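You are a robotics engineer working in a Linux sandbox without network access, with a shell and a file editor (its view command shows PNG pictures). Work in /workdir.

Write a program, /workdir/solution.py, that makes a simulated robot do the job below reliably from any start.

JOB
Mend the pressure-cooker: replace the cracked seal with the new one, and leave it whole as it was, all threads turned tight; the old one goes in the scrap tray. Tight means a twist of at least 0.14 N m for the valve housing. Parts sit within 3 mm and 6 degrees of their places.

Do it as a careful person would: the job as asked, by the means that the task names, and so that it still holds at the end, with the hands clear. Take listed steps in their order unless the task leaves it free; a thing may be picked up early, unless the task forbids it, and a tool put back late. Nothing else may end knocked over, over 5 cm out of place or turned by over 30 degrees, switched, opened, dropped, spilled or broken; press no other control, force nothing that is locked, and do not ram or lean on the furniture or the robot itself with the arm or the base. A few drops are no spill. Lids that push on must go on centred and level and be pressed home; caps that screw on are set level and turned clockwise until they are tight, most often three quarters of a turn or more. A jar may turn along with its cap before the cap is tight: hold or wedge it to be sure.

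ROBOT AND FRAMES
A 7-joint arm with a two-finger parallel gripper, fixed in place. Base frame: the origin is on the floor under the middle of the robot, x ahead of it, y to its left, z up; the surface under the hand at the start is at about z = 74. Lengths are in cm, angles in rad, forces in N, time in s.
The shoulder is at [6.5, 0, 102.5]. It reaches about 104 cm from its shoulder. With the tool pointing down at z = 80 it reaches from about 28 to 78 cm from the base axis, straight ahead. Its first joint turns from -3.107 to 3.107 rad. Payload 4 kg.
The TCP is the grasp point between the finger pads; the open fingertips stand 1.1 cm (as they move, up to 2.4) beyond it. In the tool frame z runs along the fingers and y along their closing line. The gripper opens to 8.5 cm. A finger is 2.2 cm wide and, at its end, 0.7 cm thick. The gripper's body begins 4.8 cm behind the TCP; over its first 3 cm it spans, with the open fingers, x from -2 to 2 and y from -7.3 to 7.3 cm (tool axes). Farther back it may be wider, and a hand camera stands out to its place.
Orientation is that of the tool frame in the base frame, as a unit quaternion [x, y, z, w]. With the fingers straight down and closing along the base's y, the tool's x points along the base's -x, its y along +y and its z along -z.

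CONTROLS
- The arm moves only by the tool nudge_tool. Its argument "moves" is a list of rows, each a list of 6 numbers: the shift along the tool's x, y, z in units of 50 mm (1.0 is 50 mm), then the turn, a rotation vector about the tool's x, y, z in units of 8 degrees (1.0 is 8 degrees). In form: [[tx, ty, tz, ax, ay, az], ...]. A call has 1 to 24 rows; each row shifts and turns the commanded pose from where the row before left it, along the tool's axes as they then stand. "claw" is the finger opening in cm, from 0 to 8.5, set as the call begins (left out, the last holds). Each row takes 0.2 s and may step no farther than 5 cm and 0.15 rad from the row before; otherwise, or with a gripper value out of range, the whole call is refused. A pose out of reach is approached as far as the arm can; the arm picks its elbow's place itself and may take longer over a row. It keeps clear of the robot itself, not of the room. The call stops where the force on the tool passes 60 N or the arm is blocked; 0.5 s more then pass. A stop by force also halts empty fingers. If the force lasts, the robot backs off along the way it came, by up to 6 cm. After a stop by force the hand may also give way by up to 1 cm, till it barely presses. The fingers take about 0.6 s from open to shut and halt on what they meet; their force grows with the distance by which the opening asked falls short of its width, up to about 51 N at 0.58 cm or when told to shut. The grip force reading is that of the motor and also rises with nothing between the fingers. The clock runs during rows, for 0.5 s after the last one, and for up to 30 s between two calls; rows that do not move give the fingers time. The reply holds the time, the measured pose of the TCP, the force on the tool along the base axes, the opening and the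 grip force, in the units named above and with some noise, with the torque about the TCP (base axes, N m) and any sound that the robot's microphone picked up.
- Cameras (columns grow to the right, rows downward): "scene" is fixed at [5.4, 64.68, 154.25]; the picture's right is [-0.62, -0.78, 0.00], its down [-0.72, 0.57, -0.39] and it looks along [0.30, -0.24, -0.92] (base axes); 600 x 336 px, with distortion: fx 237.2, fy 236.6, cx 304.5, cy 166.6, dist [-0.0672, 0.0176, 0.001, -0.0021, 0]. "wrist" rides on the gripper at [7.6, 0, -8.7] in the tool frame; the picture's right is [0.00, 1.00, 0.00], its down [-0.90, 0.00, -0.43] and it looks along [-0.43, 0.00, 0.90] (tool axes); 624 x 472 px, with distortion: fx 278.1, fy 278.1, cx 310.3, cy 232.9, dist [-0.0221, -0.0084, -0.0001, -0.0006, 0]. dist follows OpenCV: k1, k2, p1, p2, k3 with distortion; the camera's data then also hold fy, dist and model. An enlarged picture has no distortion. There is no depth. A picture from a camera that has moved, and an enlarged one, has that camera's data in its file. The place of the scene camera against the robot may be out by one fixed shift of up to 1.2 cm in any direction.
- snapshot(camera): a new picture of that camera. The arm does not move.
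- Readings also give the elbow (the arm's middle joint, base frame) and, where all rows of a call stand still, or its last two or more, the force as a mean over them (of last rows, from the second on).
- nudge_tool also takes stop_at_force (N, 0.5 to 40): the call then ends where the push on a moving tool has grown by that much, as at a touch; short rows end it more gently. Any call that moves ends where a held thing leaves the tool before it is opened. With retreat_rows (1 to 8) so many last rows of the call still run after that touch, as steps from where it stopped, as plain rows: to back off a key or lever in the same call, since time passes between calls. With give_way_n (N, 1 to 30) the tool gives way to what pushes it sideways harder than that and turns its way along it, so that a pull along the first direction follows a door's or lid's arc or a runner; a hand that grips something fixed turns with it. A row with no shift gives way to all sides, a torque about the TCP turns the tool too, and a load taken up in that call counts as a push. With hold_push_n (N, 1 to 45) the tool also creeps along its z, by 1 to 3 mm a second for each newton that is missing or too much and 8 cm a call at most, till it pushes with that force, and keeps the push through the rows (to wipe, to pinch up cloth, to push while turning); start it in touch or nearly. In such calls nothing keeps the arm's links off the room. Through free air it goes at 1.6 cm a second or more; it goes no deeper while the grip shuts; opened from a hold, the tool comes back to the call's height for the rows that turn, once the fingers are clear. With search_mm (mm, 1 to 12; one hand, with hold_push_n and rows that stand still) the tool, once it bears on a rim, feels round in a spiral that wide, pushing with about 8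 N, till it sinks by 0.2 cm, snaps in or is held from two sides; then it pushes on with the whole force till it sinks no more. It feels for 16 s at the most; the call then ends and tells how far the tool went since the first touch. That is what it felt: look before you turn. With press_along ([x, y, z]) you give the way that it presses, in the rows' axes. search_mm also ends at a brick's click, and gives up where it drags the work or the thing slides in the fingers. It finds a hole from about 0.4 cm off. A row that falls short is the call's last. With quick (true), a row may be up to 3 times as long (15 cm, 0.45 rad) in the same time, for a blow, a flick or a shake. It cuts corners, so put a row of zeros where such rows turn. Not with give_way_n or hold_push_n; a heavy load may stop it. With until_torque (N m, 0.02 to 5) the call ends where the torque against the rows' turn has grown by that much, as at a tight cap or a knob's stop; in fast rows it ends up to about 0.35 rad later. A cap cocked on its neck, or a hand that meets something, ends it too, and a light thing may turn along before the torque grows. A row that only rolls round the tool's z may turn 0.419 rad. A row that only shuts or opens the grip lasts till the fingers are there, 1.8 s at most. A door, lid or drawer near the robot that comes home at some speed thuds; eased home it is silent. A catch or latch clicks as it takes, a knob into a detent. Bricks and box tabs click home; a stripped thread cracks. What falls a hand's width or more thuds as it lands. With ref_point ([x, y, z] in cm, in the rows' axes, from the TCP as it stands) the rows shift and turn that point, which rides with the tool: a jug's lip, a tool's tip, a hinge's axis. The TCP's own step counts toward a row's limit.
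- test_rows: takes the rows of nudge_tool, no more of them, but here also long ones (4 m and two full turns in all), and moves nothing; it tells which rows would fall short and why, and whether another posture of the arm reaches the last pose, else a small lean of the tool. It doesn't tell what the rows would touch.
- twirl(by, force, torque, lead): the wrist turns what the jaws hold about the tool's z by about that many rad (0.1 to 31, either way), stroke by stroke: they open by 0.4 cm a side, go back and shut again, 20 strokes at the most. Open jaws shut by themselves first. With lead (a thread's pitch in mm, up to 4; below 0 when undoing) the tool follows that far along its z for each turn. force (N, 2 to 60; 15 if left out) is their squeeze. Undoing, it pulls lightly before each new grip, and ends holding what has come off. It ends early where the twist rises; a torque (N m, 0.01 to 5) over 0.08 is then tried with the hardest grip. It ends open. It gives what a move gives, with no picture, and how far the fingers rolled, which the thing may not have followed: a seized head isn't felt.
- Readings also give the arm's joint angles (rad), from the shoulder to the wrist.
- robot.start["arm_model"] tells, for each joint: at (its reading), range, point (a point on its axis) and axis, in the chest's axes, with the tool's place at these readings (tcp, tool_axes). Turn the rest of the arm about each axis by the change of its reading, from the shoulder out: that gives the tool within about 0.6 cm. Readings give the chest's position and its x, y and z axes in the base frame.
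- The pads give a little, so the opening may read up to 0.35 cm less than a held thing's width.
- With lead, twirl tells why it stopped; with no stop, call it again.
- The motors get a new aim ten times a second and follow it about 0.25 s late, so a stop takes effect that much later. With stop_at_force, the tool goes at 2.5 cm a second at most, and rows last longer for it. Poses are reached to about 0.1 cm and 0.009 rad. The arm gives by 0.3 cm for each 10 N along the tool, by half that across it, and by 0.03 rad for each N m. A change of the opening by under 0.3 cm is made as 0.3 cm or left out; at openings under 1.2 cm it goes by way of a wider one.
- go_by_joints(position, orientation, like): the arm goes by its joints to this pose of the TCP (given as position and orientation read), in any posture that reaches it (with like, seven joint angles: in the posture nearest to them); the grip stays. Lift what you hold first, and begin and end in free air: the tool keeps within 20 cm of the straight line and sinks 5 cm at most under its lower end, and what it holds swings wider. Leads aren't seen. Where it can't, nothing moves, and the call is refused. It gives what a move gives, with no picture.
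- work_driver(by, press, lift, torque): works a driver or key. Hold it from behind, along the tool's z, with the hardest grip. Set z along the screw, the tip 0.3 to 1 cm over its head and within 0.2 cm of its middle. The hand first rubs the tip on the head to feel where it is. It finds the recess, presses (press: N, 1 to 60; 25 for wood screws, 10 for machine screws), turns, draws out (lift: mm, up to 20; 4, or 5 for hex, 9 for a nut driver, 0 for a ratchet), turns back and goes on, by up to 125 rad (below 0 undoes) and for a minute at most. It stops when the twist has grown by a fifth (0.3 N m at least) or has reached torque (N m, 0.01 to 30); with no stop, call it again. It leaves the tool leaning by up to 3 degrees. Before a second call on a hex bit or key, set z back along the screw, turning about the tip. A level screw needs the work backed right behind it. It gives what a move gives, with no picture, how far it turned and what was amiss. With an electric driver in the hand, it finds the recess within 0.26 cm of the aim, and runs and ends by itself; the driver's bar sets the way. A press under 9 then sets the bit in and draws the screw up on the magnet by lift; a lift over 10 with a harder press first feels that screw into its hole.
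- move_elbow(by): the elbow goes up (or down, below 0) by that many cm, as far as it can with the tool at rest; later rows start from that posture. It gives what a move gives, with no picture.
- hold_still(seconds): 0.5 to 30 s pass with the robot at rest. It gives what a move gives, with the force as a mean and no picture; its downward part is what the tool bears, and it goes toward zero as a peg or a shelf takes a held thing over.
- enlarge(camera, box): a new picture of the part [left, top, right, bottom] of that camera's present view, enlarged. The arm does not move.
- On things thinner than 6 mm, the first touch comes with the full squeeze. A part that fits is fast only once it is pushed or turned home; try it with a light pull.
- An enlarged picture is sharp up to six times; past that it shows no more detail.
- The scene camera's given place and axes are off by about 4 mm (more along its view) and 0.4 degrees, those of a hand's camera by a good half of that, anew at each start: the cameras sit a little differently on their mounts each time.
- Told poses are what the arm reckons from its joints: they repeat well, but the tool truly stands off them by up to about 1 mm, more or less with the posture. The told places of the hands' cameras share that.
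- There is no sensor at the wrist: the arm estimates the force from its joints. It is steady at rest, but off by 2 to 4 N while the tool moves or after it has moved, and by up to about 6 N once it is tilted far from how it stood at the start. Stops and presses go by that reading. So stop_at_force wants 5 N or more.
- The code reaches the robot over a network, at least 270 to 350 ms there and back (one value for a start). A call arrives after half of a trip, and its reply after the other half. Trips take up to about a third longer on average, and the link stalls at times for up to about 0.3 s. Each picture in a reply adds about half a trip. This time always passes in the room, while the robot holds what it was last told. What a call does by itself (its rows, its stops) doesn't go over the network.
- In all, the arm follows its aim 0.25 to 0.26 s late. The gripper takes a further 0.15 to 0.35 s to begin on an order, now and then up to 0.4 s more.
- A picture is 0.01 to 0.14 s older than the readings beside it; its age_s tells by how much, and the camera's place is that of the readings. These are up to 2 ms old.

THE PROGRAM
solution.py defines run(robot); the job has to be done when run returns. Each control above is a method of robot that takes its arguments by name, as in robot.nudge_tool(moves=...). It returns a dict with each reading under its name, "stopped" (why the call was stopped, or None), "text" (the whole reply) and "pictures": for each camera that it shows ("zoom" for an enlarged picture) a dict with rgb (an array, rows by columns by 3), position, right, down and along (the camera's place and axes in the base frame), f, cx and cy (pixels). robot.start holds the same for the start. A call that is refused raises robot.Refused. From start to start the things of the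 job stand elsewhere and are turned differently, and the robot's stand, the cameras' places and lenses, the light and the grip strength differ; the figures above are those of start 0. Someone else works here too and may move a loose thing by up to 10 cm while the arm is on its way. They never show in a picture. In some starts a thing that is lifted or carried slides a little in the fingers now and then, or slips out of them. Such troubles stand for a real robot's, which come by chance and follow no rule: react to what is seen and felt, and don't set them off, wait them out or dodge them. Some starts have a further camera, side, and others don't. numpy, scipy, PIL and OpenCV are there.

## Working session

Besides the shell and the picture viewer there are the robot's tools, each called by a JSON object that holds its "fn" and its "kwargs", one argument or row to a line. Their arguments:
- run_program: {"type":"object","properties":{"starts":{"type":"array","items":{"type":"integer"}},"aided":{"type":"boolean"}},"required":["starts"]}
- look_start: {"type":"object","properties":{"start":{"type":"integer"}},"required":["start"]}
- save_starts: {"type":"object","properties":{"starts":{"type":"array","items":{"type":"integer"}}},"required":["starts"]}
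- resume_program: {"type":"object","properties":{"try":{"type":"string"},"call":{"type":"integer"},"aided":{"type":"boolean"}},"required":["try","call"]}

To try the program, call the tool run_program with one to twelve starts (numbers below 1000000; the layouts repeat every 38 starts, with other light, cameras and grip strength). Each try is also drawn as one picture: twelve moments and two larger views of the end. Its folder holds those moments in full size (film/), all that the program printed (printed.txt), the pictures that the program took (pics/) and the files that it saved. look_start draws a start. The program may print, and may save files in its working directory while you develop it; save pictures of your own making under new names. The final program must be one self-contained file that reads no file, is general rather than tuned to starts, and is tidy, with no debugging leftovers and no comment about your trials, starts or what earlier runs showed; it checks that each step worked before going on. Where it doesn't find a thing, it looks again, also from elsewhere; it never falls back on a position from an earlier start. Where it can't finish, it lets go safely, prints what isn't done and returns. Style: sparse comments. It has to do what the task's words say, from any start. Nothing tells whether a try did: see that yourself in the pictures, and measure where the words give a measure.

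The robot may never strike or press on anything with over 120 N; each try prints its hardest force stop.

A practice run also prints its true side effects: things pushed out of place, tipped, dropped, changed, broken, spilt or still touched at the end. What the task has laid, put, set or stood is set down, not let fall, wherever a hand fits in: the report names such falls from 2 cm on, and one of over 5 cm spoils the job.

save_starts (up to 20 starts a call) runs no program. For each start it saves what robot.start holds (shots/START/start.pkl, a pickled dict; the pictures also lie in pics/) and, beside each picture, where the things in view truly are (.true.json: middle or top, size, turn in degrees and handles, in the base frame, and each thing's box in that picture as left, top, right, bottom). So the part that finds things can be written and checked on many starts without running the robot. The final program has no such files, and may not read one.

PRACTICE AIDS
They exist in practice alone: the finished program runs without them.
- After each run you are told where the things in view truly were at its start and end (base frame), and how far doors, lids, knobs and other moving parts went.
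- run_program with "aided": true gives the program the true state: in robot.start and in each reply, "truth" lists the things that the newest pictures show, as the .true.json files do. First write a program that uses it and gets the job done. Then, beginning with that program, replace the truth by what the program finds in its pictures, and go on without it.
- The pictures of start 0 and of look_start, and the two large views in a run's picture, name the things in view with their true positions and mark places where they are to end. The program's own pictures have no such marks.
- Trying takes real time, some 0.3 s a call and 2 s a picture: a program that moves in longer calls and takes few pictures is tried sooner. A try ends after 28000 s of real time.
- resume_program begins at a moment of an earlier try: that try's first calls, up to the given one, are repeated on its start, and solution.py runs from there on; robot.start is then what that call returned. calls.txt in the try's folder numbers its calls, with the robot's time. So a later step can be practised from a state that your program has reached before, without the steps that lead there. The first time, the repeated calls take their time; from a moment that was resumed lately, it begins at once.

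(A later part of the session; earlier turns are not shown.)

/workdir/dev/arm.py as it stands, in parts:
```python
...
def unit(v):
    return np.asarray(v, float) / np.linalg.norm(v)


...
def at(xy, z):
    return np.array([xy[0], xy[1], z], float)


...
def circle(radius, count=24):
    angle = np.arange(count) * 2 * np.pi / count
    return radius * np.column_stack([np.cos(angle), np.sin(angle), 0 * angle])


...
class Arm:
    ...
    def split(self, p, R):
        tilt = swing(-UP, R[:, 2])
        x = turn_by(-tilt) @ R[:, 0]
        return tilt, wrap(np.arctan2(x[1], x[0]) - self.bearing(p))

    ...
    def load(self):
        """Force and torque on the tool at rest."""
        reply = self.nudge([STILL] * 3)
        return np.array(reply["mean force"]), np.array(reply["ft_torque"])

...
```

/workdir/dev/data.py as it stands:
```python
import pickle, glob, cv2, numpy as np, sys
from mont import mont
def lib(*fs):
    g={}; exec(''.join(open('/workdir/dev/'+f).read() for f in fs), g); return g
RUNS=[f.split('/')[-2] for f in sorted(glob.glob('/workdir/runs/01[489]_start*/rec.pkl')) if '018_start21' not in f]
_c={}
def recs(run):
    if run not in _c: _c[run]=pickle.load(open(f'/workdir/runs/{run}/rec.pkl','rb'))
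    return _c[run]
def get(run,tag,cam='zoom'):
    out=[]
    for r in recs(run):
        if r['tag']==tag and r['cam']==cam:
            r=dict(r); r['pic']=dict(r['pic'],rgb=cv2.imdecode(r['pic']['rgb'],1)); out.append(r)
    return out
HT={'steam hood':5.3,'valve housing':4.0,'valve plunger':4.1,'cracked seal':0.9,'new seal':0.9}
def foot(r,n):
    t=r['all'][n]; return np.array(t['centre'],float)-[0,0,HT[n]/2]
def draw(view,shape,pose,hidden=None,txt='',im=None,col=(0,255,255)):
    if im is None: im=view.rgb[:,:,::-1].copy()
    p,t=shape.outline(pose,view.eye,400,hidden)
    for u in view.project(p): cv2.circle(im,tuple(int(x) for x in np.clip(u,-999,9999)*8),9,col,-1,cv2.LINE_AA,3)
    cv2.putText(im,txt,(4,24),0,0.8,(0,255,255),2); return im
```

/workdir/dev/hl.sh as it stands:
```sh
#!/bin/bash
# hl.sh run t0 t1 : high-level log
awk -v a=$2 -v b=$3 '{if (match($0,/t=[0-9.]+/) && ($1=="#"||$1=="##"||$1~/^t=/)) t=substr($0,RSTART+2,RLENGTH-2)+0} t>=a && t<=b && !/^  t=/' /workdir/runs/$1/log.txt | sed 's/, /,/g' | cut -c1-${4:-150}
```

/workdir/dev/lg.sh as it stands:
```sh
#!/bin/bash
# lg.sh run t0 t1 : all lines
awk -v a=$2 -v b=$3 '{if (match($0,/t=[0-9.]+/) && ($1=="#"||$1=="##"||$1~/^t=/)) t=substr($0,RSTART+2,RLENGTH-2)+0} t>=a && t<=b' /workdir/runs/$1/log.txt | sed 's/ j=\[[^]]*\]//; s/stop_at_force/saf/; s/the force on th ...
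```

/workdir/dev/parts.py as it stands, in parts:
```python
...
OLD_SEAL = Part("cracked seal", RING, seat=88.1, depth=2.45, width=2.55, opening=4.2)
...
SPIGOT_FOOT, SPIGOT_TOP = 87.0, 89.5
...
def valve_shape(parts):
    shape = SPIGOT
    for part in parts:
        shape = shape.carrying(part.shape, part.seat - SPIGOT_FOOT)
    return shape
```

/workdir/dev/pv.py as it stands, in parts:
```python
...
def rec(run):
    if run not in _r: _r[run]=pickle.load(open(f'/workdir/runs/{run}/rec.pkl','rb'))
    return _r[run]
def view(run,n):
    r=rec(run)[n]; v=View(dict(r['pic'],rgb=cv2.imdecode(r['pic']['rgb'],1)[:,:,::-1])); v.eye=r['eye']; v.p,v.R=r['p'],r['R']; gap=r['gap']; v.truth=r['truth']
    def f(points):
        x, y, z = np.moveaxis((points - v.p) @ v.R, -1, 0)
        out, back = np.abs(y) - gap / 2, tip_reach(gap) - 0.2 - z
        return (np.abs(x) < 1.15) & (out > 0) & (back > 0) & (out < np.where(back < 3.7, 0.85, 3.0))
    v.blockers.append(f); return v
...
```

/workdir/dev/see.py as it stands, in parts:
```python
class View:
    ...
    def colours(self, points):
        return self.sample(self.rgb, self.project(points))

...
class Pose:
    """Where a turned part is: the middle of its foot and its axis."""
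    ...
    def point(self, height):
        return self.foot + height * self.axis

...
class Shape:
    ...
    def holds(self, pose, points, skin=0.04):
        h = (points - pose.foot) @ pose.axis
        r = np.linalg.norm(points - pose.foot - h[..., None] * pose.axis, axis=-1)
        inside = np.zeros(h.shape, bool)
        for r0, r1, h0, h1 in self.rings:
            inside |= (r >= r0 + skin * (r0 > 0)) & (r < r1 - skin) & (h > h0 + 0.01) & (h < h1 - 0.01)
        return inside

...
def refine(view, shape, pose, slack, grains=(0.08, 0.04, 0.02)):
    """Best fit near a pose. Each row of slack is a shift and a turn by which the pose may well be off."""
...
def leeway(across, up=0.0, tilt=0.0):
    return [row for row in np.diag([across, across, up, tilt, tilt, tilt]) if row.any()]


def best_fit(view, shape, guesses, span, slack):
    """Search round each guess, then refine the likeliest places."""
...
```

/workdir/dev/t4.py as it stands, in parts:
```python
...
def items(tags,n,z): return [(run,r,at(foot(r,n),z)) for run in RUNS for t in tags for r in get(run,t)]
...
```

```bash
cd /workdir/dev && ./lg.sh 023_start21 245 268 170; echo; ./lg.sh 023_start36 250 260 170
```

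```text
  t=247.2 nudge11 {'claw': 4.2} p=[27.61,62.68,97.32] F=[1.1,-0.5,1.9] Tz=0.14 gap=4.22 g=0.1  
  t=248.3 nudge1 {'claw': 4.2} p=[27.73,62.76,96.13] F=[1.4,0.3,1.4] Tz=0.05 gap=4.22 g=0.1  
  t=249.3 nudge1  p=[27.73,62.76,96.07] F=[1.5,0.3,1.2] Tz=0.06 gap=4.22 g=0.0  
   fit pic29 n=1 span=1.5 Pose([27.92,63.3,87.0] tilt 0 s=0.86) d=[0.01,-0.0,0.0] cpu=0.3
#   examine_seated -> None 
   fit pic30 n=35 span=2.0 Pose([27.92,63.31,88.37] tilt 8 s=0.71) d=[0.01,0.01,0.27] cpu=1.6
  t=253.4 nudge1 {'claw': 4.2} p=[27.76,62.82,95.97] F=[1.4,0.3,2.2] Tz=-0.08 gap=4.22 g=0.0  
  t=254.4 nudge1  p=[27.75,62.83,96.0] F=[1.5,0.4,2.2] Tz=-0.08 gap=4.22 g=0.0  
   fit pic31 n=1 span=1.5 Pose([27.93,63.31,88.51] tilt 10 s=0.79) d=[0.01,0.0,0.14] cpu=0.2
# t=254.4 take cracked seal Pose([27.93,63.31,88.51] tilt 10 s=0.79)
#   grasp ->  [27.77,62.81,91.01] 0.0 0.32
  t=258.0 nudge10 {'saf': 12} p=[27.8,62.74,91.03] F=[1.8,0.2,0.8] Tz=0.12 gap=4.22 g=0.0  
   fit pic32 n=1 span=0.6 Pose([27.91,63.34,88.5] tilt 10 s=0.57) d=[-0.02,0.03,-0.02] cpu=0.2
  t=260.1 nudge3  p=[27.79,62.75,91.06] F=[1.8,0.2,0.8] Tz=0.13 gap=4.22 g=0.0  
  t=261.8 nudge1 {'claw': 0.0} p=[27.74,62.78,91.88] F=[-0.7,-4.2,10.3] Tz=0.18 gap=0.0 g=30.8  
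  t=263.8 nudge1 {'claw': 4.2} p=[27.77,62.81,91.84] F=[-0.2,0.0,1.5] Tz=-0.15 gap=4.14 g=0.1  
## t=263.8 TROUBLE in take: the fingers missed the cracked seal
# t=263.8 back_off
  t=265.2 nudge3  p=[27.76,62.8,96.68] F=[0.5,-0.1,-0.4] Tz=0.04 gap=4.14 g=0.0  
  t=266.3 nudge1  p=[27.74,62.79,97.33] F=[0.8,0.2,0.3] Tz=0.03 gap=4.14 g=0.0  
# t=266.3 clear_away cracked seal
# t=266.3 find cracked seal
#   grasp ->  [27.76,62.83,91.0] 0.0 0.32
  t=267.3 nudge1 {'claw': 4.2} p=[27.76,62.83,96.01] F=[2.2,0.3,0.3] Tz=-0.09 gap=4.14 g=0.1  

  t=250.4 nudge9 {'saf': 12} p=[55.03,38.72,91.56] F=[-0.7,-0.4,1.0] Tz=0.11 gap=4.2 g=0.0  
   fit pic32 n=1 span=0.6 Pose([55.45,39.04,89.11] tilt 8 s=0.63) d=[0.08,0.12,0.01] cpu=0.2
  t=252.6 nudge3  p=[55.03,38.72,91.57] F=[-0.8,-0.5,1.0] Tz=0.1 gap=4.2 g=0.1  
  t=254.1 nudge1 {'claw': 0.0} p=[55.01,38.74,91.58] F=[-0.9,0.1,1.0] Tz=0.12 gap=1.15 g=41.4  
  t=255.7 nudge1 {'claw': 4.2} p=[55.01,38.74,91.58] F=[-0.8,-0.2,0.5] Tz=0.07 gap=4.24 g=0.1  
## t=255.7 TROUBLE in take: the fingers missed the cracked seal
# t=255.7 back_off
  t=257.1 nudge3  p=[54.95,38.68,97.4] F=[-0.1,-0.2,0.4] Tz=-0.18 gap=4.24 g=0.1  
# t=257.1 clear_away cracked seal
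# t=257.1 find cracked seal
#   grasp ->  [55.11,38.86,91.62] -0.0 0.20
  t=258.2 nudge1 {'claw': 4.2} p=[55.09,38.86,95.92] F=[-0.6,-0.4,1.8] Tz=0.02 gap=4.24 g=0.1  
  t=259.2 nudge1  p=[55.08,38.87,95.94] F=[-0.4,-0.3,1.5] Tz=0.02 gap=4.24 g=0.1  
   fit pic33 n=1 span=1.5 Pose([55.36,38.87,88.97] tilt 10 s=0.69) d=[-0.1,-0.17,-0.14] cpu=0.2
# t=259.2 take cracked seal Pose([55.36,38.87,88.97] tilt 10 s=0.69)
#   grasp ->  [55.0,38.71,91.47] -0.0 0.20
```

```bash
cd /workdir/dev && ./lg.sh 023_start7 362 412 170
```

```text
  t=362.6 nudge5 {'claw': 3.0} p=[37.5,-31.29,83.85] F=[-0.3,-0.6,-1.2] Tz=-0.09 gap=3.0 g=0.0  
  t=363.7 nudge1  p=[37.55,-31.33,83.93] F=[0.1,-0.8,-1.0] Tz=-0.09 gap=3.0 g=0.1  
   fit pic50 n=1 span=1.5 Pose([37.5,-31.34,74.0] tilt 0 s=0.89) d=[0.0,-0.02,0.0] cpu=0.2
# t=363.7 take plunger Pose([37.5,-31.34,74.0] tilt 0 s=0.89)
#   grasp ->  [37.5,-31.34,78.0] 0.8 0.00
  t=367.9 nudge12 {'saf': 12} p=[37.47,-31.32,78.02] F=[-0.2,0.1,2.0] Tz=-0.1 gap=3.0 g=0.1  
   fit pic51 n=1 span=0.6 Pose([37.45,-31.3,74.0] tilt 0 s=0.86) d=[-0.05,0.03,0.0] cpu=0.2
  t=370.3 nudge3  p=[37.48,-31.32,78.05] F=[-0.2,0.1,1.9] Tz=-0.09 gap=3.0 g=0.1  
  t=372.1 nudge1 {'claw': 0.0} p=[37.48,-31.32,78.05] F=[-0.2,0.1,1.8] Tz=-0.09 gap=0.68 g=42.8  
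  t=374.1 nudge2  p=[37.55,-31.33,81.08] F=[-0.8,-0.1,-0.2] Tz=-0.22 gap=0.68 g=25.1  
#   follow -> True slide=0.66 foot=[-0.03,-0.0,4.05] axis=[-0.0,0.0,-1.0]
# t=374.1 offer plunger 89.00
# t=374.1 sight_valve 92.50
  t=376.3 nudge10  p=[37.55,-31.28,90.07] F=[-0.5,-1.4,1.8] Tz=-0.13 gap=0.0 g=34.2 stopped in row 5: the held thing left the tool; the commanded pose is now the measured
  t=378.2 nudge5  p=[37.47,-31.31,99.71] F=[0.1,0.0,-0.5] Tz=-0.15 gap=0.0 g=34.6  
  t=380.5 nudge7  p=[46.63,-47.02,99.72] F=[-1.4,1.2,-0.2] Tz=-0.06 gap=0.0 g=34.0  
  t=381.7 nudge1  p=[46.48,-46.92,97.26] F=[-1.2,-0.4,0.4] Tz=0.02 gap=0.0 g=34.3  
  t=382.8 nudge1  p=[46.45,-46.89,97.25] F=[-0.5,0.4,0.8] Tz=0.01 gap=0.0 g=34.6  
   fit pic54 n=1 span=1.2 Pose([48.49,-49.24,87.0] tilt 0 s=0.91) d=[0.02,-0.04,0.0] cpu=0.2
#   sight_valve -> None valve=[48.49,-49.24,0.0]
## t=382.8 TROUBLE in offer: the plunger has slipped out
# t=382.8 back_off
# t=382.8 fit plunger
# t=382.8 clear_away plunger
# t=382.8 find plunger
#   grasp ->  [46.45,-46.89,90.88] 0.4 0.00
  t=385.2 nudge4 {'claw': 3.0} p=[46.49,-46.91,96.9] F=[0.1,-0.5,0.8] Tz=-0.05 gap=3.0 g=0.0  
  t=386.3 nudge1  p=[46.5,-46.89,96.85] F=[-0.2,-1.1,1.3] Tz=-0.04 gap=3.0 g=0.0  
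   fit pic55 n=1 span=1.5 Pose([47.69,-46.07,86.95] tilt 6 s=0.16) d=[1.24,0.82,0.07] cpu=0.2
#   examine -> None 
   fit pic56 n=14 span=2.0 Pose([48.2,-48.87,86.7] tilt 9 s=0.44) d=[1.75,-1.98,-0.18] cpu=0.7
#   examine -> None 
# t=386.3 search plunger
# t=386.3 survey -0.86
  t=390.1 nudge4  p=[46.51,-46.95,104.01] F=[-0.9,0.9,-0.4] Tz=-0.28 gap=3.0 g=0.1  
  t=392.6 go_by0 {'position': [39.956808152557784,-39.363289727013345,114.0]} p=[39.92,-39.34,114.0] F=[-1.9,0.1,-1.9] Tz=-0.15 gap=3.0 g=0.1  
  t=394.3 nudge1 {'claw': 8.5} p=[39.94,-39.36,113.95] F=[-1.8,-0.2,-1.8] Tz=-0.13 gap=8.52 g=0.0  
#   survey -> [<<run_path>.View object at 0x7f140dff311,True] 
   fit pic58 n=14 span=1.6 Pose([37.98,-31.95,77.52] tilt 173 s=0.79) d=[0.15,-0.62,3.52] cpu=0.6
  t=399.6 nudge9 {'claw': 3.0} p=[37.91,-31.58,97.37] F=[0.4,0.2,-0.1] Tz=-0.02 gap=2.96 g=0.0  
  t=401.7 nudge6 {'claw': 3.0} p=[37.87,-31.67,81.86] F=[-1.1,1.2,-0.8] Tz=0.0 gap=2.96 g=0.0  
  t=402.8 nudge1  p=[37.89,-31.69,81.92] F=[-1.2,1.0,-1.3] Tz=0.0 gap=2.96 g=0.1  
   fit pic59 n=1 span=1.5 Pose([38.48,-31.43,77.08] tilt 172 s=0.52) d=[0.49,0.52,-0.43] cpu=0.1
# t=402.8 take plunger Pose([38.48,-31.43,77.08] tilt 172 s=0.52)
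#   grasp ->  [38.17,-31.16,75.43] 0.8 0.00
  t=404.6 nudge1  p=[38.18,-31.12,81.93] F=[-1.3,-1.4,-0.3] Tz=-0.02 gap=2.96 g=0.1  
  t=408.5 nudge14 {'saf': 12} p=[38.21,-31.2,76.38] F=[-0.4,0.1,1.5] Tz=-0.04 gap=2.96 g=0.2 stopped in row 14: F
## t=408.5 TROUBLE in take: something is in the way of the plunger
# t=408.5 back_off
  t=411.6 nudge11  p=[38.14,-31.12,97.44] F=[0.1,0.2,-0.9] Tz=-0.31 gap=2.96 g=0.1  
# t=411.6 fit plunger
# t=411.6 clear_away plunger
# t=411.6 find plunger
#   grasp ->  [38.17,-31.16,75.43] 0.8 0.00
```

```bash
cd /workdir/dev && cat pv.py; python3 pv.py 4 400 023_start21:29,30,31,32 023_start36:29,30,31,32 023_start7:57,58,59,60; grep -n "fit pic2[6-9]\|fit pic3[0-2]" ../runs/023_start36/log.txt | cut -c1-150
```

```text
# pv.py cols w run:n,n ... -> montage of recorded pictures with fits
import pickle, sys, cv2, numpy as np
from mont import mont
from data import lib
G=lib('arm.py','see.py','parts.py','eyes.py'); globals().update(G)
_r={}
def rec(run):
    if run not in _r: _r[run]=pickle.load(open(f'/workdir/runs/{run}/rec.pkl','rb'))
    return _r[run]
def view(run,n):
    r=rec(run)[n]; v=View(dict(r['pic'],rgb=cv2.imdecode(r['pic']['rgb'],1)[:,:,::-1])); v.eye=r['eye']; v.p,v.R=r['p'],r['R']; gap=r['gap']; v.truth=r['truth']
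    def f(points):
        x, y, z = np.moveaxis((points - v.p) @ v.R, -1, 0)
        out, back = np.abs(y) - gap / 2, tip_reach(gap) - 0.2 - z
        return (np.abs(x) < 1.15) & (out > 0) & (back > 0) & (out < np.where(back < 3.7, 0.85, 3.0))
    v.blockers.append(f); return v
def paint(v,fits,txt=''):
    im=v.rgb[:,:,::-1].copy()
    for sh,po in fits:
        for u in v.project(sh.outline(po,v,400)[0]): cv2.circle(im,tuple(int(x) for x in np.clip(u,-999,9999)*8),9,(0,255,255),-1,cv2.LINE_AA,3)
        txt+=' %.2f'%po.score
    cv2.putText(im,txt,(4,26),0,0.9,(255,0,255),2); return im
if __name__=='__main__':
    ims=[]
    for a in sys.argv[3:]:
        run,ns=a.split(':')
        for n in map(int,ns.split(',')):
            r=rec(run)[n]; ims.append(paint(view(run,n),[(Shape(f[0],f[1]),Pose(f[2],f[3],f[4])) for f in r['fits']],f"{run[9:]}:{n} t{r['t']:.0f}"))
    mont(ims,cols=int(sys.argv[1]),w=int(sys.argv[2]))
181:   fit pic28 n=1 span=1.5 Pose([65.98, 20.79, 74.0] tilt 0 s=0.86) d=[0.03, 0.07, 0.0] cpu=0.2
192:   fit pic29 n=1 span=1.5 Pose([54.98, 38.79, 87.0] tilt 0 s=0.88) d=[0.02, 0.02, 0.0] cpu=0.3
194:   fit pic30 n=35 span=2.0 Pose([55.33, 38.91, 89.05] tilt 7 s=0.70) d=[0.38, 0.14, 0.95] cpu=1.7
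199:   fit pic31 n=1 span=1.5 Pose([55.38, 38.92, 89.1] tilt 10 s=0.69) d=[0.05, 0.0, 0.05] cpu=0.2
206:   fit pic32 n=1 span=0.6 Pose([55.45, 39.04, 89.11] tilt 8 s=0.63) d=[0.08, 0.12, 0.01] cpu=0.2
```

View /workdir/dev/m.png

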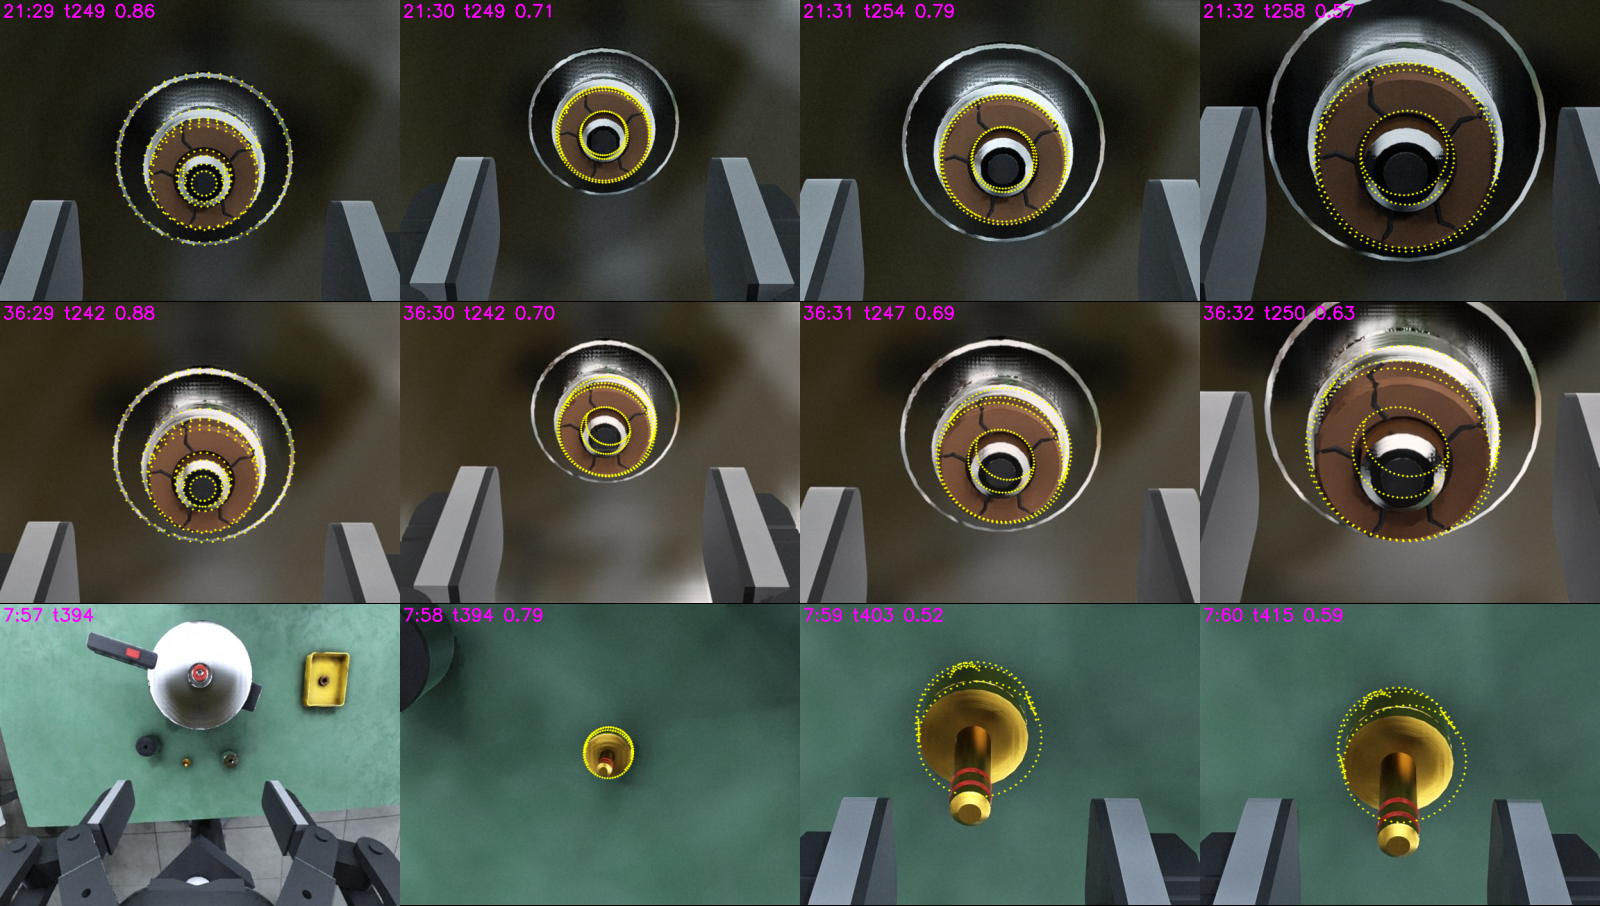

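```bash
cd /workdir/dev && cat > t20.py <<'EOF'
from pv import *
import re,glob
def seated(v,stack,part,valve):
    shape=valve_shape([*stack,part]); guess=Pose(at(valve,SPIGOT_FOOT))
    w=best_fit(v,shape,[guess],1.5,leeway(0.1)); middle=at(w.foot,0)
    below=valve_shape(stack)
    v.blockers.append(lambda p: below.holds(Pose(at(middle,SPIGOT_FOOT)),p))
    t=refine(v,part.shape,Pose(at(middle,part.seat)),leeway(0.02),(0.03,0.02))
    pose=refine(v,part.shape,Pose(at(middle,part.seat)),leeway(0.05,0.1,0.03),(0.05,0.03,0.02))
    h=part.shape.height/2
    face=pose.point(0.9)+circle(0.95); r,g,b=np.median(v.colours(face),0)
    ob=np.degrees(np.arccos(unit(v.eye-pose.foot)[2]))
    return f'whole {w.score:.2f} tight {t.score:.2f} free {pose.score:.2f} tilt {pose.tilt:.2f} d={np.round(pose.point(h)-at(middle,part.seat+h),2)} g/r={g/r:.2f} oblique={ob:.0f}'
for run in sorted(glob.glob('/workdir/runs/023_start*')):
    run=run.split('/')[-1]
    for n,r in enumerate(rec(run)):
        if r['fits'] and len(r['fits'][0][0])==len(valve_shape([OLD_SEAL]).rings) and r['t']<300 and r['gap']>3.5 and n<36:
            print(run,n,seated(view(run,n),[],OLD_SEAL,r['fits'][0][2]))
EOF
python3 t20.py
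```

```text
023_start1 27 whole 0.86 tight 0.66 free 0.65 tilt 0.10 d=[0.02 0.03 0.12] g/r=0.66 oblique=11
023_start1 28 whole 0.80 tight 0.64 free 0.64 tilt 0.05 d=[ 0.02 -0.01  0.04] g/r=0.67 oblique=15
023_start18 29 whole 0.90 tight 0.71 free 0.67 tilt 0.11 d=[ 0.02 -0.04  0.12] g/r=0.66 oblique=13
023_start21 29 whole 0.86 tight 0.69 free 0.68 tilt 0.12 d=[0.01 0.04 0.1 ] g/r=0.76 oblique=13
023_start23 29 whole 0.85 tight 0.69 free 0.70 tilt 0.01 d=[ 0.   -0.01  0.  ] g/r=0.67 oblique=11
023_start23 30 whole 0.83 tight 0.70 free 0.64 tilt 0.09 d=[0.04 0.03 0.11] g/r=0.68 oblique=16
023_start27 29 whole 0.83 tight 0.74 free 0.74 tilt 0.00 d=[-0.01 -0.01  0.02] g/r=0.67 oblique=20
023_start27 30 whole 0.76 tight 0.69 free 0.70 tilt 0.00 d=[ 0.01 -0.    0.04] g/r=0.68 oblique=28
023_start32 27 whole 0.86 tight 0.67 free 0.67 tilt 0.01 d=[-0.01 -0.    0.08] g/r=0.66 oblique=11
023_start32 28 whole 0.83 tight 0.67 free 0.65 tilt 0.02 d=[0.   0.   0.11] g/r=0.67 oblique=15
023_start36 29 whole 0.87 tight 0.74 free 0.68 tilt 0.09 d=[0.05 0.02 0.17] g/r=0.68 oblique=17
023_start7 29 whole 0.85 tight 0.70 free 0.68 tilt 0.11 d=[ 0.03 -0.03  0.12] g/r=0.76 oblique=14
```

```bash
cd /workdir/dev && ./lg.sh 023_start23 412 460 150 | head -50; grep -h "gap=0.6" ../runs/023_start1/log.txt | sed 's/ j=\[[^]]*\]//' | cut -c1-130 | head -12; ls ../runs/023_start7; tail -n 25 ../runs/023_start7/printed.txt | cut -c1-200
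```

```text
  t=412.8 nudge13 {'saf': 12} p=[39.16,48.08,77.12] F=[1.2,-1.5,0.4] Tz=0.14 gap=6.0 g=0.1  
   fit pic58 n=1 span=0.6 Pose([39.07,47.96,74.0] tilt 0 s=0.74) d=[-0.04,-0.06,0.0] cpu=0.3
  t=415.1 nudge3  p=[39.15,48.05,77.11] F=[1.3,-1.4,0.7] Tz=0.12 gap=6.0 g=0.1  
  t=417.2 nudge1 {'claw': 0.0} p=[39.14,48.07,77.12] F=[1.2,-0.4,0.1] Tz=0.15 gap=4.0 g=41.8  
  t=419.1 nudge2  p=[39.15,48.09,80.13] F=[1.8,0.9,-3.2] Tz=0.11 gap=4.0 g=41.9  
#   follow -> True slide=0.00 foot=[-0.13,0.0,3.12] axis=[-0.0,-0.0,-1.0]
# t=419.1 offer housing 87.70
# t=419.1 sight_valve 94.60
  t=422.4 nudge9  p=[39.05,48.12,98.08] F=[1.1,-1.3,-1.7] Tz=0.07 gap=2.12 g=2.5 stopped in row 9: the held thing left the tool; the commanded pose is
  t=424.7 nudge7  p=[24.41,61.42,98.2] F=[1.5,0.1,-1.2] Tz=0.05 gap=0.0 g=33.7  
  t=425.8 nudge1  p=[24.48,61.3,97.7] F=[-0.3,-1.7,1.1] Tz=0.03 gap=0.0 g=34.4  
  t=426.9 nudge1  p=[24.47,61.31,97.73] F=[-0.2,-1.8,1.1] Tz=0.03 gap=0.0 g=33.7  
   fit pic61 n=1 span=1.2 Pose([25.27,64.14,87.0] tilt 0 s=0.63) d=[0.01,0.04,0.0] cpu=0.2
#   sight_valve -> None valve=[25.27,64.14,0.0]
## t=426.9 TROUBLE in offer: the housing has slipped out
# t=426.9 back_off
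# t=426.9 fit housing
# t=426.9 clear_away housing
# t=426.9 find housing
#   grasp ->  [24.47,61.31,90.0] -0.0 0.00
  t=429.3 nudge1 {'claw': 6.0} p=[24.45,61.32,95.96] F=[-0.2,0.6,0.6] Tz=0.02 gap=6.04 g=0.1  
  t=430.4 nudge1  p=[24.45,61.32,95.97] F=[-0.2,0.6,0.6] Tz=0.03 gap=6.04 g=0.1  
   fit pic62 n=1 span=1.5 Pose([25.42,61.62,87.02] tilt 2 s=0.08) d=[0.95,0.31,0.12] cpu=0.3
#   examine -> None 
   fit pic63 n=14 span=2.0 Pose([25.14,63.57,90.72] tilt 172 s=0.25) d=[0.67,2.26,3.81] cpu=0.6
#   examine -> None 
# t=430.4 search housing
# t=430.4 survey 1.10
  t=434.4 nudge5  p=[24.42,61.21,103.94] F=[1.1,-1.0,-1.5] Tz=-0.03 gap=6.04 g=0.1  
  t=437.0 go_by0 {'position': [45.723789191885345,50.07346254674268,103.94]} p=[45.66,50.15,103.84] F=[2.5,-0.1,-1.8] Tz=0.13 gap=6.04 g=0.0  
  t=440.8 go_by0 {'position': [29.56699831413003,46.33278272319464,114.0]} p=[29.56,46.31,113.96] F=[1.8,-0.5,-1.4] Tz=0.1 gap=6.04 g=0.1  
  t=442.3 nudge1 {'claw': 8.5} p=[29.55,46.32,113.98] F=[1.8,-0.5,-1.4] Tz=0.1 gap=8.53 g=0.1  
#   survey -> [<<run_path>.View object at 0x7f9b9981b35,True] 
   fit pic65 n=14 span=1.6 Pose([38.98,48.27,73.6] tilt 0 s=0.82) d=[-0.31,0.06,-0.4] cpu=0.6
  t=447.0 nudge7 {'claw': 6.0} p=[39.03,48.32,97.37] F=[-0.6,-0.1,-1.1] Tz=0.05 gap=6.04 g=0.1  
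  t=448.9 nudge5 {'claw': 6.0} p=[38.93,48.37,83.1] F=[0.1,-1.6,-0.3] Tz=-0.03 gap=6.04 g=0.1  
  t=450.0 nudge1  p=[38.91,48.35,83.14] F=[0.0,-1.8,-0.3] Tz=0.0 gap=6.04 g=0.1  
   fit pic66 n=1 span=1.5 Pose([38.83,48.25,74.0] tilt 0 s=0.72) d=[-0.14,-0.04,0.0] cpu=0.2
# t=450.0 take housing Pose([38.83,48.25,74.0] tilt 0 s=0.72)
#   grasp ->  [38.83,48.25,77.1] -0.0 0.00
  t=454.2 nudge13 {'saf': 12} p=[38.9,48.21,77.09] F=[0.7,0.4,1.2] Tz=0.15 gap=6.04 g=0.0  
   fit pic67 n=1 span=0.6 Pose([38.8,48.19,74.0] tilt 0 s=0.74) d=[-0.03,-0.06,0.0] cpu=0.2
  t=456.5 nudge3  p=[38.91,48.22,77.13] F=[0.7,0.4,1.3] Tz=0.15 gap=6.04 g=0.1  
  t=458.7 nudge1 {'claw': 0.0} p=[38.9,48.23,77.13] F=[0.6,0.8,0.2] Tz=0.12 gap=4.0 g=41.7  
  t=215.5 nudge1 {'claw': 0.0} p=[46.21, 55.27, 93.05] F=[-0.5, 0.0, -0.5] Tz=-0.16 gap=0.67 g=37.0  
  t=219.0 nudge11  p=[46.23, 55.29, 94.54] F=[-0.6, 0.0, -1.3] Tz=-0.28 gap=0.67 g=37.3  
  t=220.4 nudge3  p=[46.24, 55.28, 94.52] F=[-0.6, 0.0, -1.4] Tz=-0.29 gap=0.67 g=37.0  
  t=221.9 nudge3  p=[46.25, 55.27, 99.07] F=[-0.2, -0.3, -1.4] Tz=-0.17 gap=0.67 g=37.1  
  t=225.4 nudge10  p=[47.24, 27.28, 99.12] F=[-1.5, 0.1, -1.0] Tz=-0.13 gap=0.67 g=37.5  
  t=227.8 nudge7  p=[47.15, 27.45, 81.03] F=[-2.0, -1.7, -2.0] Tz=-0.17 gap=0.67 g=37.8  
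  t=230.0 nudge5 {'stop_at_force': 10} p=[47.22, 27.28, 78.7] F=[0.7, -1.9, -0.3] Tz=-0.11 gap=0.67 g=37.2  
  t=231.8 nudge5 {'stop_at_force': 6} p=[47.24, 27.25, 78.04] F=[-0.3, -1.8, 1.3] Tz=-0.16 gap=0.67 g=37.5 stopped in row 5: the f
  t=347.0 nudge1 {'claw': 0.0} p=[47.28, 27.29, 77.93] F=[-0.4, -1.4, 0.3] Tz=-0.13 gap=0.67 g=38.0  
  t=348.8 nudge2  p=[47.25, 27.26, 81.02] F=[-1.8, -0.5, -2.5] Tz=-0.06 gap=0.67 g=37.6  
  t=351.9 nudge9  p=[47.24, 27.39, 98.93] F=[1.7, -1.3, -1.4] Tz=0.04 gap=0.67 g=37.6  
  t=354.6 nudge9  p=[44.47, 52.8, 98.72] F=[-2.1, -1.3, -1.6] Tz=-0.18 gap=0.67 g=37.6  
calls.txt
film
film.png
log.txt
pics
printed.txt
rec.pkl
solution.py
Trying again: the plunger has slipped out.
Trying again: something is in the way of the plunger.
Trying again: something is in the way of the plunger.
Trying again: something is in the way of the plunger.
Trying again: something is in the way of the plunger.
Trying again: something is in the way of the plunger.
Stopped: something is in the way of the plunger.
Not done: the plunger has not been fitted.
Not done: the housing has not been fitted.
Not done: the hood has not been fitted.
```

```bash
cd /workdir/dev && grep -h "left the tool" ../runs/02[0-3]_start*/log.txt | sed 's/ j=\[[^]]*\]//' | cut -c1-330; grep -h "heard" ../runs/023_start{7,23}/log.txt | sed 's/ p=.*\[.heard/ heard/' | cut -c1-150; ./hl.sh 023_start27 0 600 130 | grep -v "fit pic\|examine\|follow" | head -70
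```

```text
  t=571.0 nudge1  p=[62.74, 16.61, 94.15] F=[0.8, -0.4, 2.6] Tz=0.21 gap=3.04 g=0.1 stopped in row 1: the held thing left the tool; the commanded pose is now the measured one 
  t=984.1 nudge1  p=[48.7, -48.54, 94.25] F=[-0.6, 2.7, 1.3] Tz=-0.18 gap=2.76 g=0.1 stopped in row 1: the held thing left the tool; the commanded pose is now the measured one 
  t=549.6 nudge1  p=[45.91, 54.6, 94.13] F=[-0.1, 0.1, -0.2] Tz=-0.26 gap=3.07 g=0.3 stopped in row 1: the held thing left the tool; the commanded pose is now the measured one 
  t=548.1 nudge1  p=[52.46, -46.45, 94.34] F=[0.2, -1.1, 0.7] Tz=-0.06 gap=3.04 g=0.2 stopped in row 1: the held thing left the tool; the commanded pose is now the measured one 
  t=422.4 nudge9  p=[39.05, 48.12, 98.08] F=[1.1, -1.3, -1.7] Tz=0.07 gap=2.12 g=2.5 stopped in row 9: the held thing left the tool; the commanded pose is now the measured one ['heard: thud']
  t=623.7 nudge1  p=[25.07, 63.6, 94.15] F=[1.9, 1.1, -0.3] Tz=0.06 gap=3.04 g=0.1 stopped in row 1: the held thing left the tool; the commanded pose is now the measured one 
  t=562.9 nudge1  p=[65.03, -14.62, 94.19] F=[0.0, 0.0, 4.4] Tz=0.03 gap=2.66 g=0.1 stopped in row 1: the held thing left the tool; the commanded pose is now the measured one 
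  t=376.3 nudge10  p=[37.55, -31.28, 90.07] F=[-0.5, -1.4, 1.8] Tz=-0.13 gap=0.0 g=34.2 stopped in row 5: the held thing left the tool; the commanded pose is now the measured one 
  t=69.4 nudge11  heard: pop']
  t=70.6 nudge11  heard: pop']
  t=422.4 nudge9  heard: thud']
  t=621.1 nudge8 {'hold_push_n': 42} heard: snap']
# t=0.0 find_cooker
# t=0.0 survey -0.22
#   survey -> [<<run_path>.View object at 0x7f5b01e7c05,True] 
# t=11.7 calibrate
#   calibrate -> None shift=[0.39,0.07,0.13] valve=[65.58,-14.71,0.0]
# t=39.4 search new seal
# t=39.4 survey -0.24
#   survey -> [<<run_path>.View object at 0x7f5b1276b79,True] 
#   search -> Pose([73.5,14.21,73.96] tilt 1 s=1.02) 
# t=45.4 clear_away hood
# t=45.4 find hood
#   grasp ->  [65.56,-14.71,90.2] 0.0 0.14
#   find -> Pose([65.56,-14.69,86.53] tilt 0 s=1.05) 
# t=52.7 take hood Pose([65.56,-14.69,86.53] tilt 0 s=1.05)
#   grasp ->  [65.53,-14.68,90.2] 0.0 0.14
# t=67.8 put_down
#   free_spot -> [56.58,-33.7,74.0] 
# t=74.8 lower 74.00
#   lower -> 0.03 
# t=80.1 find hood
#   grasp ->  [56.63,-33.75,77.6] -0.0 0.00
#   find -> Pose([56.61,-33.83,74.0] tilt 0 s=0.91) 
#   clear_away -> Pose([56.61,-33.83,74.0] tilt 0 s=0.91) 
# t=82.3 clear_away housing
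# t=82.3 find housing
#   grasp ->  [65.58,-14.7,90.2] 0.0 0.00
#   find -> Pose([65.38,-14.69,87.1] tilt 0 s=0.67) 
# t=89.5 take housing Pose([65.38,-14.69,87.1] tilt 0 s=0.67)
#   grasp ->  [65.38,-14.69,90.2] 0.0 0.00
# t=93.4 unscrew Pose([65.35,-14.68,87.1] tilt 0 s=0.72)
#   unscrew -> Pose([65.35,-14.68,89.12] tilt 0 s=0.00) 
# t=171.2 put_down
#   free_spot -> [45.35,-32.68,74.0] 
# t=184.4 lower 74.00
#   lower -> 0.06 
# t=190.4 find housing
#   grasp ->  [45.29,-32.67,77.1] -0.0 0.00
#   find -> Pose([45.12,-32.64,74.0] tilt 0 s=0.70) 
#   clear_away -> Pose([45.12,-32.64,74.0] tilt 0 s=0.70) 
# t=192.9 clear_away plunger
# t=192.9 find plunger
#   grasp ->  [65.35,-14.68,93.0] 0.0 0.00
#   find -> Pose([65.33,-14.71,89.0] tilt 0 s=0.88) 
# t=200.8 take plunger Pose([65.33,-14.71,89.0] tilt 0 s=0.88)
#   grasp ->  [65.33,-14.71,93.0] 0.0 0.00
# t=213.4 put_down
#   free_spot -> [51.35,-43.71,74.0] 
# t=221.3 lower 74.00
#   lower -> -0.07 
# t=226.6 find plunger
#   grasp ->  [51.34,-43.63,78.0] -0.0 0.00
#   find -> Pose([51.33,-43.69,74.0] tilt 0 s=0.88) 
#   clear_away -> Pose([51.33,-43.69,74.0] tilt 0 s=0.88) 
# t=229.1 clear_away cracked seal
# t=229.1 find cracked seal
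#   grasp ->  [65.08,-14.64,90.6] 0.0 0.14
#   find -> Pose([65.34,-14.71,88.1] tilt 0 s=0.74) 
#   in_tray -> False 
# t=237.0 take cracked seal Pose([65.34,-14.71,88.1] tilt 0 s=0.74)
#   grasp ->  [65.08,-14.64,90.6] 0.0 0.14
# t=251.1 put_down
# t=251.1 sight_tray
#   sight_tray -> None tray=[60.43,13.4,74.4]
# t=260.4 lower 74.40
#   lower -> 0.02 
# t=265.9 find cracked seal
#   grasp ->  [60.4,13.41,76.85] -0.0 0.00
#   find -> Pose([60.4,13.35,74.4] tilt 0 s=0.88) 
#   in_tray -> True 
#   clear_away -> Pose([60.4,13.35,74.4] tilt 0 s=0.88) 
```

View /workdir/runs/023_start27/film.png

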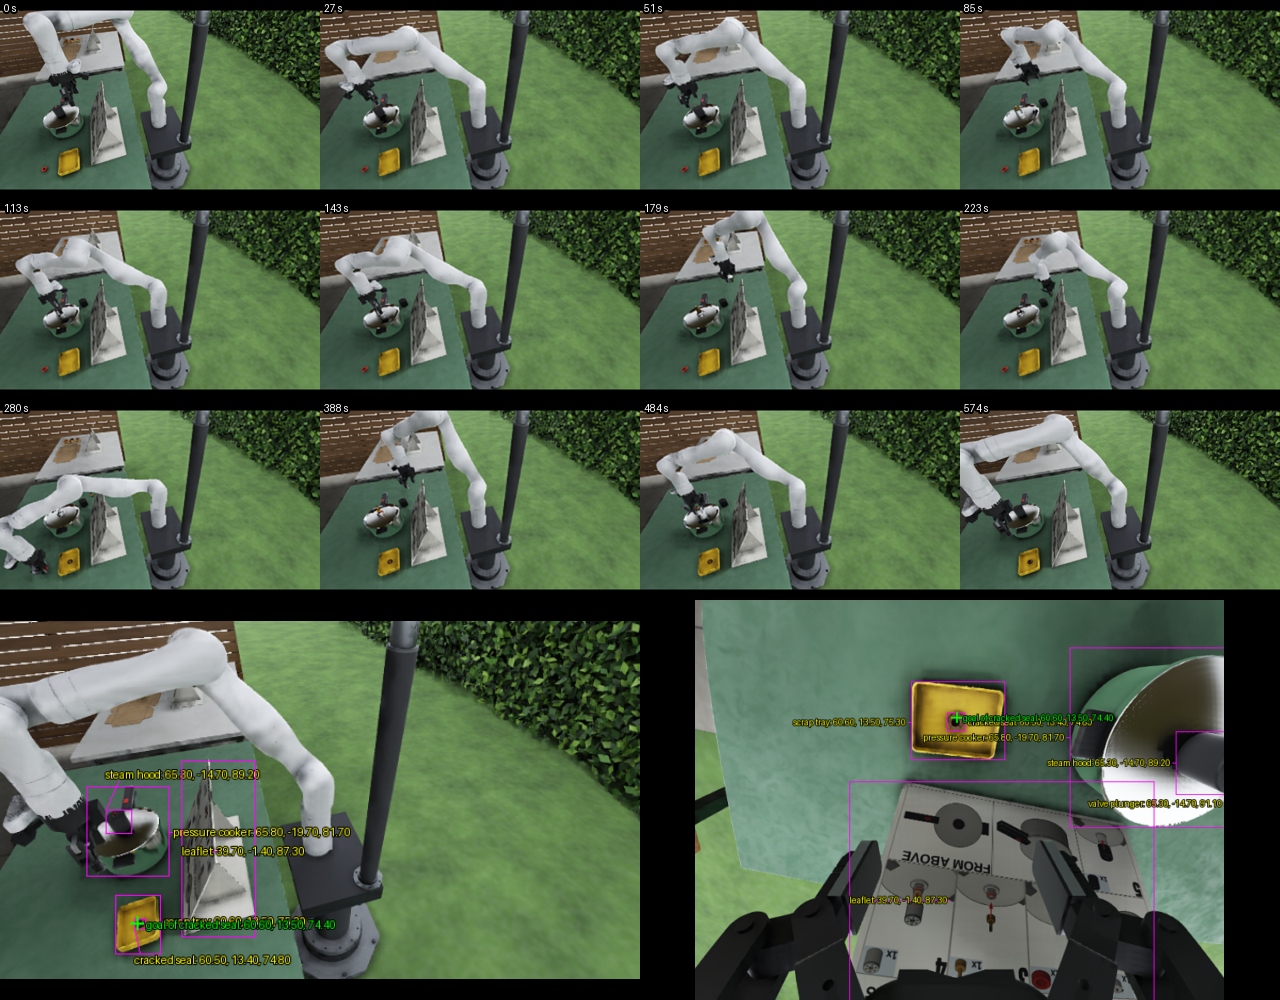

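```bash
cd /workdir/dev && python3 - <<'EOF'
from pv import *
last=None
for n,r in enumerate(rec('023_start27')):
    t=r['truth'].get('leaflet')
    if t and (t['centre']!=last): print(n,r['t'],t['centre'],t.get('size'),t.get('turn') or t.get('yaw'),t['t'],np.round(r['p'],1)); last=t['centre']
    if t: prev=(n,r['t'],t['t'])
EOF
python3 - <<'EOF'
import json,glob,numpy as np
for s in range(38):
    T={}
    for f in glob.glob(f'/workdir/shots/{s}/pics/*.true.json'):
        d=json.load(open(f)); d=d if isinstance(d,list) else d.get('things',d)
        for t in d: T[t['name']]=t
    out=[]
    for n,t in T.items():
        c=t.get('centre') or t.get('top')
        top=c[2]+t['size'][2]/2
        if top>90 and n not in('steam hood','valve housing','valve plunger'): out.append(f"{n}:r{np.hypot(c[0]-6,c[1]):.0f} b{np.arctan2(c[1],c[0]-6):.2f} top{top:.0f}")
    h=T.get('steam hood'); 
    print(s, 'hood r%.0f b%.2f'%(np.hypot(h['centre'][0]-6,h['centre'][1]),np.arctan2(h['centre'][1],h['centre'][0]-6)) if h else '', out)
EOF
```

```text
0 11.7 [40.6, -2.8, 87.3] [42.0, 19.3, 26.5] 94.0 11.7 [ 56.7 -11.6 114. ]
61 385.2 [40.2, -2.5, 87.3] [42.0, 19.3, 26.5] 93.0 385.2 [ 45.1 -27.   83.1]
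62 394.8 [39.8, -1.5, 87.3] [42.0, 19.3, 26.5] 92.0 394.8 [ 45.5 -27.5  77.2]
63 398.8 [39.8, -1.4, 87.3] [42.0, 19.3, 26.5] 92.0 398.8 [ 45.5 -27.5  77.1]
64 400.6 [39.7, -1.4, 87.3] [42.0, 19.3, 26.5] 92.0 400.6 [ 45.5 -27.5  80.2]Traceback (most recent call last):
  File "<stdin>", line 10, in <module>
IndexError: list index out of range
```

```bash
cd /workdir/dev && ./lg.sh 023_start27 368 402 150 | grep -v "examine"; python3 pv.py 4 400 023_start27:0,58,59,60,61,62,63,64
```

```text
  t=368.6 nudge5 {'claw': 6.0} p=[45.05,-32.62,83.1] F=[2.1,0.7,2.2] Tz=0.07 gap=6.01 g=0.1  
  t=369.6 nudge1  p=[45.06,-32.61,83.14] F=[2.2,0.7,1.9] Tz=0.05 gap=6.01 g=0.1  
   fit pic57 n=1 span=1.5 Pose([43.58,-31.35,74.0] tilt 0 s=0.07) d=[-1.54,1.29,0.0] cpu=0.3
   fit pic58 n=14 span=2.0 Pose([41.31,-31.76,76.5] tilt 91 s=0.38) d=[-3.81,0.87,2.5] cpu=0.6
# t=369.6 search housing
# t=369.6 survey -0.69
  t=375.2 nudge11  p=[45.04,-32.75,103.96] F=[-0.4,0.5,2.4] Tz=0.08 gap=6.01 g=0.0  
  t=376.6 go_by0 {'position': [45.931314209099654,-33.31701817355384,114.0]} p=[45.96,-33.27,113.96] F=[0.5,0.1,1.3] Tz=-0.14 gap=6.01 g=0.0  
  t=378.1 nudge1 {'claw': 8.5} p=[45.92,-33.38,113.92] F=[0.4,1.1,1.2] Tz=-0.16 gap=8.5 g=0.1  
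#   survey -> [<<run_path>.View object at 0x7f5b01c94c5,True] 
   fit pic60 n=14 span=1.6 Pose([45.01,-26.59,73.51] tilt 10 s=0.76) d=[-0.18,-0.01,-0.49] cpu=0.6
  t=382.4 nudge6 {'claw': 6.0} p=[45.21,-26.8,97.49] F=[-0.3,-0.3,2.4] Tz=0.12 gap=6.01 g=0.0  
  t=384.2 nudge5 {'claw': 6.0} p=[45.17,-26.83,83.07] F=[0.7,0.3,1.7] Tz=0.07 gap=6.01 g=0.1  
  t=385.2 nudge1  p=[45.15,-26.84,83.09] F=[0.8,0.1,1.6] Tz=0.07 gap=6.01 g=0.1  
   fit pic61 n=1 span=1.5 Pose([45.46,-27.37,74.0] tilt 0 s=0.71) d=[0.29,-0.48,0.0] cpu=0.3
# t=385.2 take housing Pose([45.46,-27.37,74.0] tilt 0 s=0.71)
#   grasp ->  [45.46,-27.37,77.1] -0.4 0.00
  t=388.3 nudge8  p=[45.2,-26.89,97.39] F=[1.1,0.5,-0.4] Tz=0.02 gap=6.01 g=0.1  
  t=389.9 nudge4  p=[45.44,-27.41,97.36] F=[2.1,3.2,0.9] Tz=-0.13 gap=6.01 g=0.1  
  t=391.6 nudge5  p=[45.39,-27.32,83.09] F=[-1.5,-0.1,2.1] Tz=-0.02 gap=6.01 g=0.1  
  t=394.8 nudge12 {'saf': 12} p=[45.53,-27.38,77.13] F=[2.0,-0.7,3.7] Tz=0.04 gap=6.01 g=0.2  
   fit pic62 n=1 span=0.6 Pose([45.47,-27.31,74.0] tilt 0 s=0.74) d=[0.01,0.05,0.0] cpu=0.2
  t=396.9 nudge3  p=[45.54,-27.41,77.15] F=[2.0,-0.7,2.9] Tz=0.04 gap=6.01 g=0.1  
  t=398.8 nudge1 {'claw': 0.0} p=[45.53,-27.38,77.1] F=[1.0,-0.9,2.7] Tz=-0.01 gap=4.0 g=45.2  
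  t=400.6 nudge2  p=[45.52,-27.44,80.17] F=[0.4,0.8,0.2] Tz=0.04 gap=4.0 g=44.8  
#   follow -> True slide=0.00 foot=[-0.08,0.0,3.1] axis=[-0.0,0.0,-1.0]
# t=400.6 offer housing 87.70
# t=400.6 sight_valve 94.60
```

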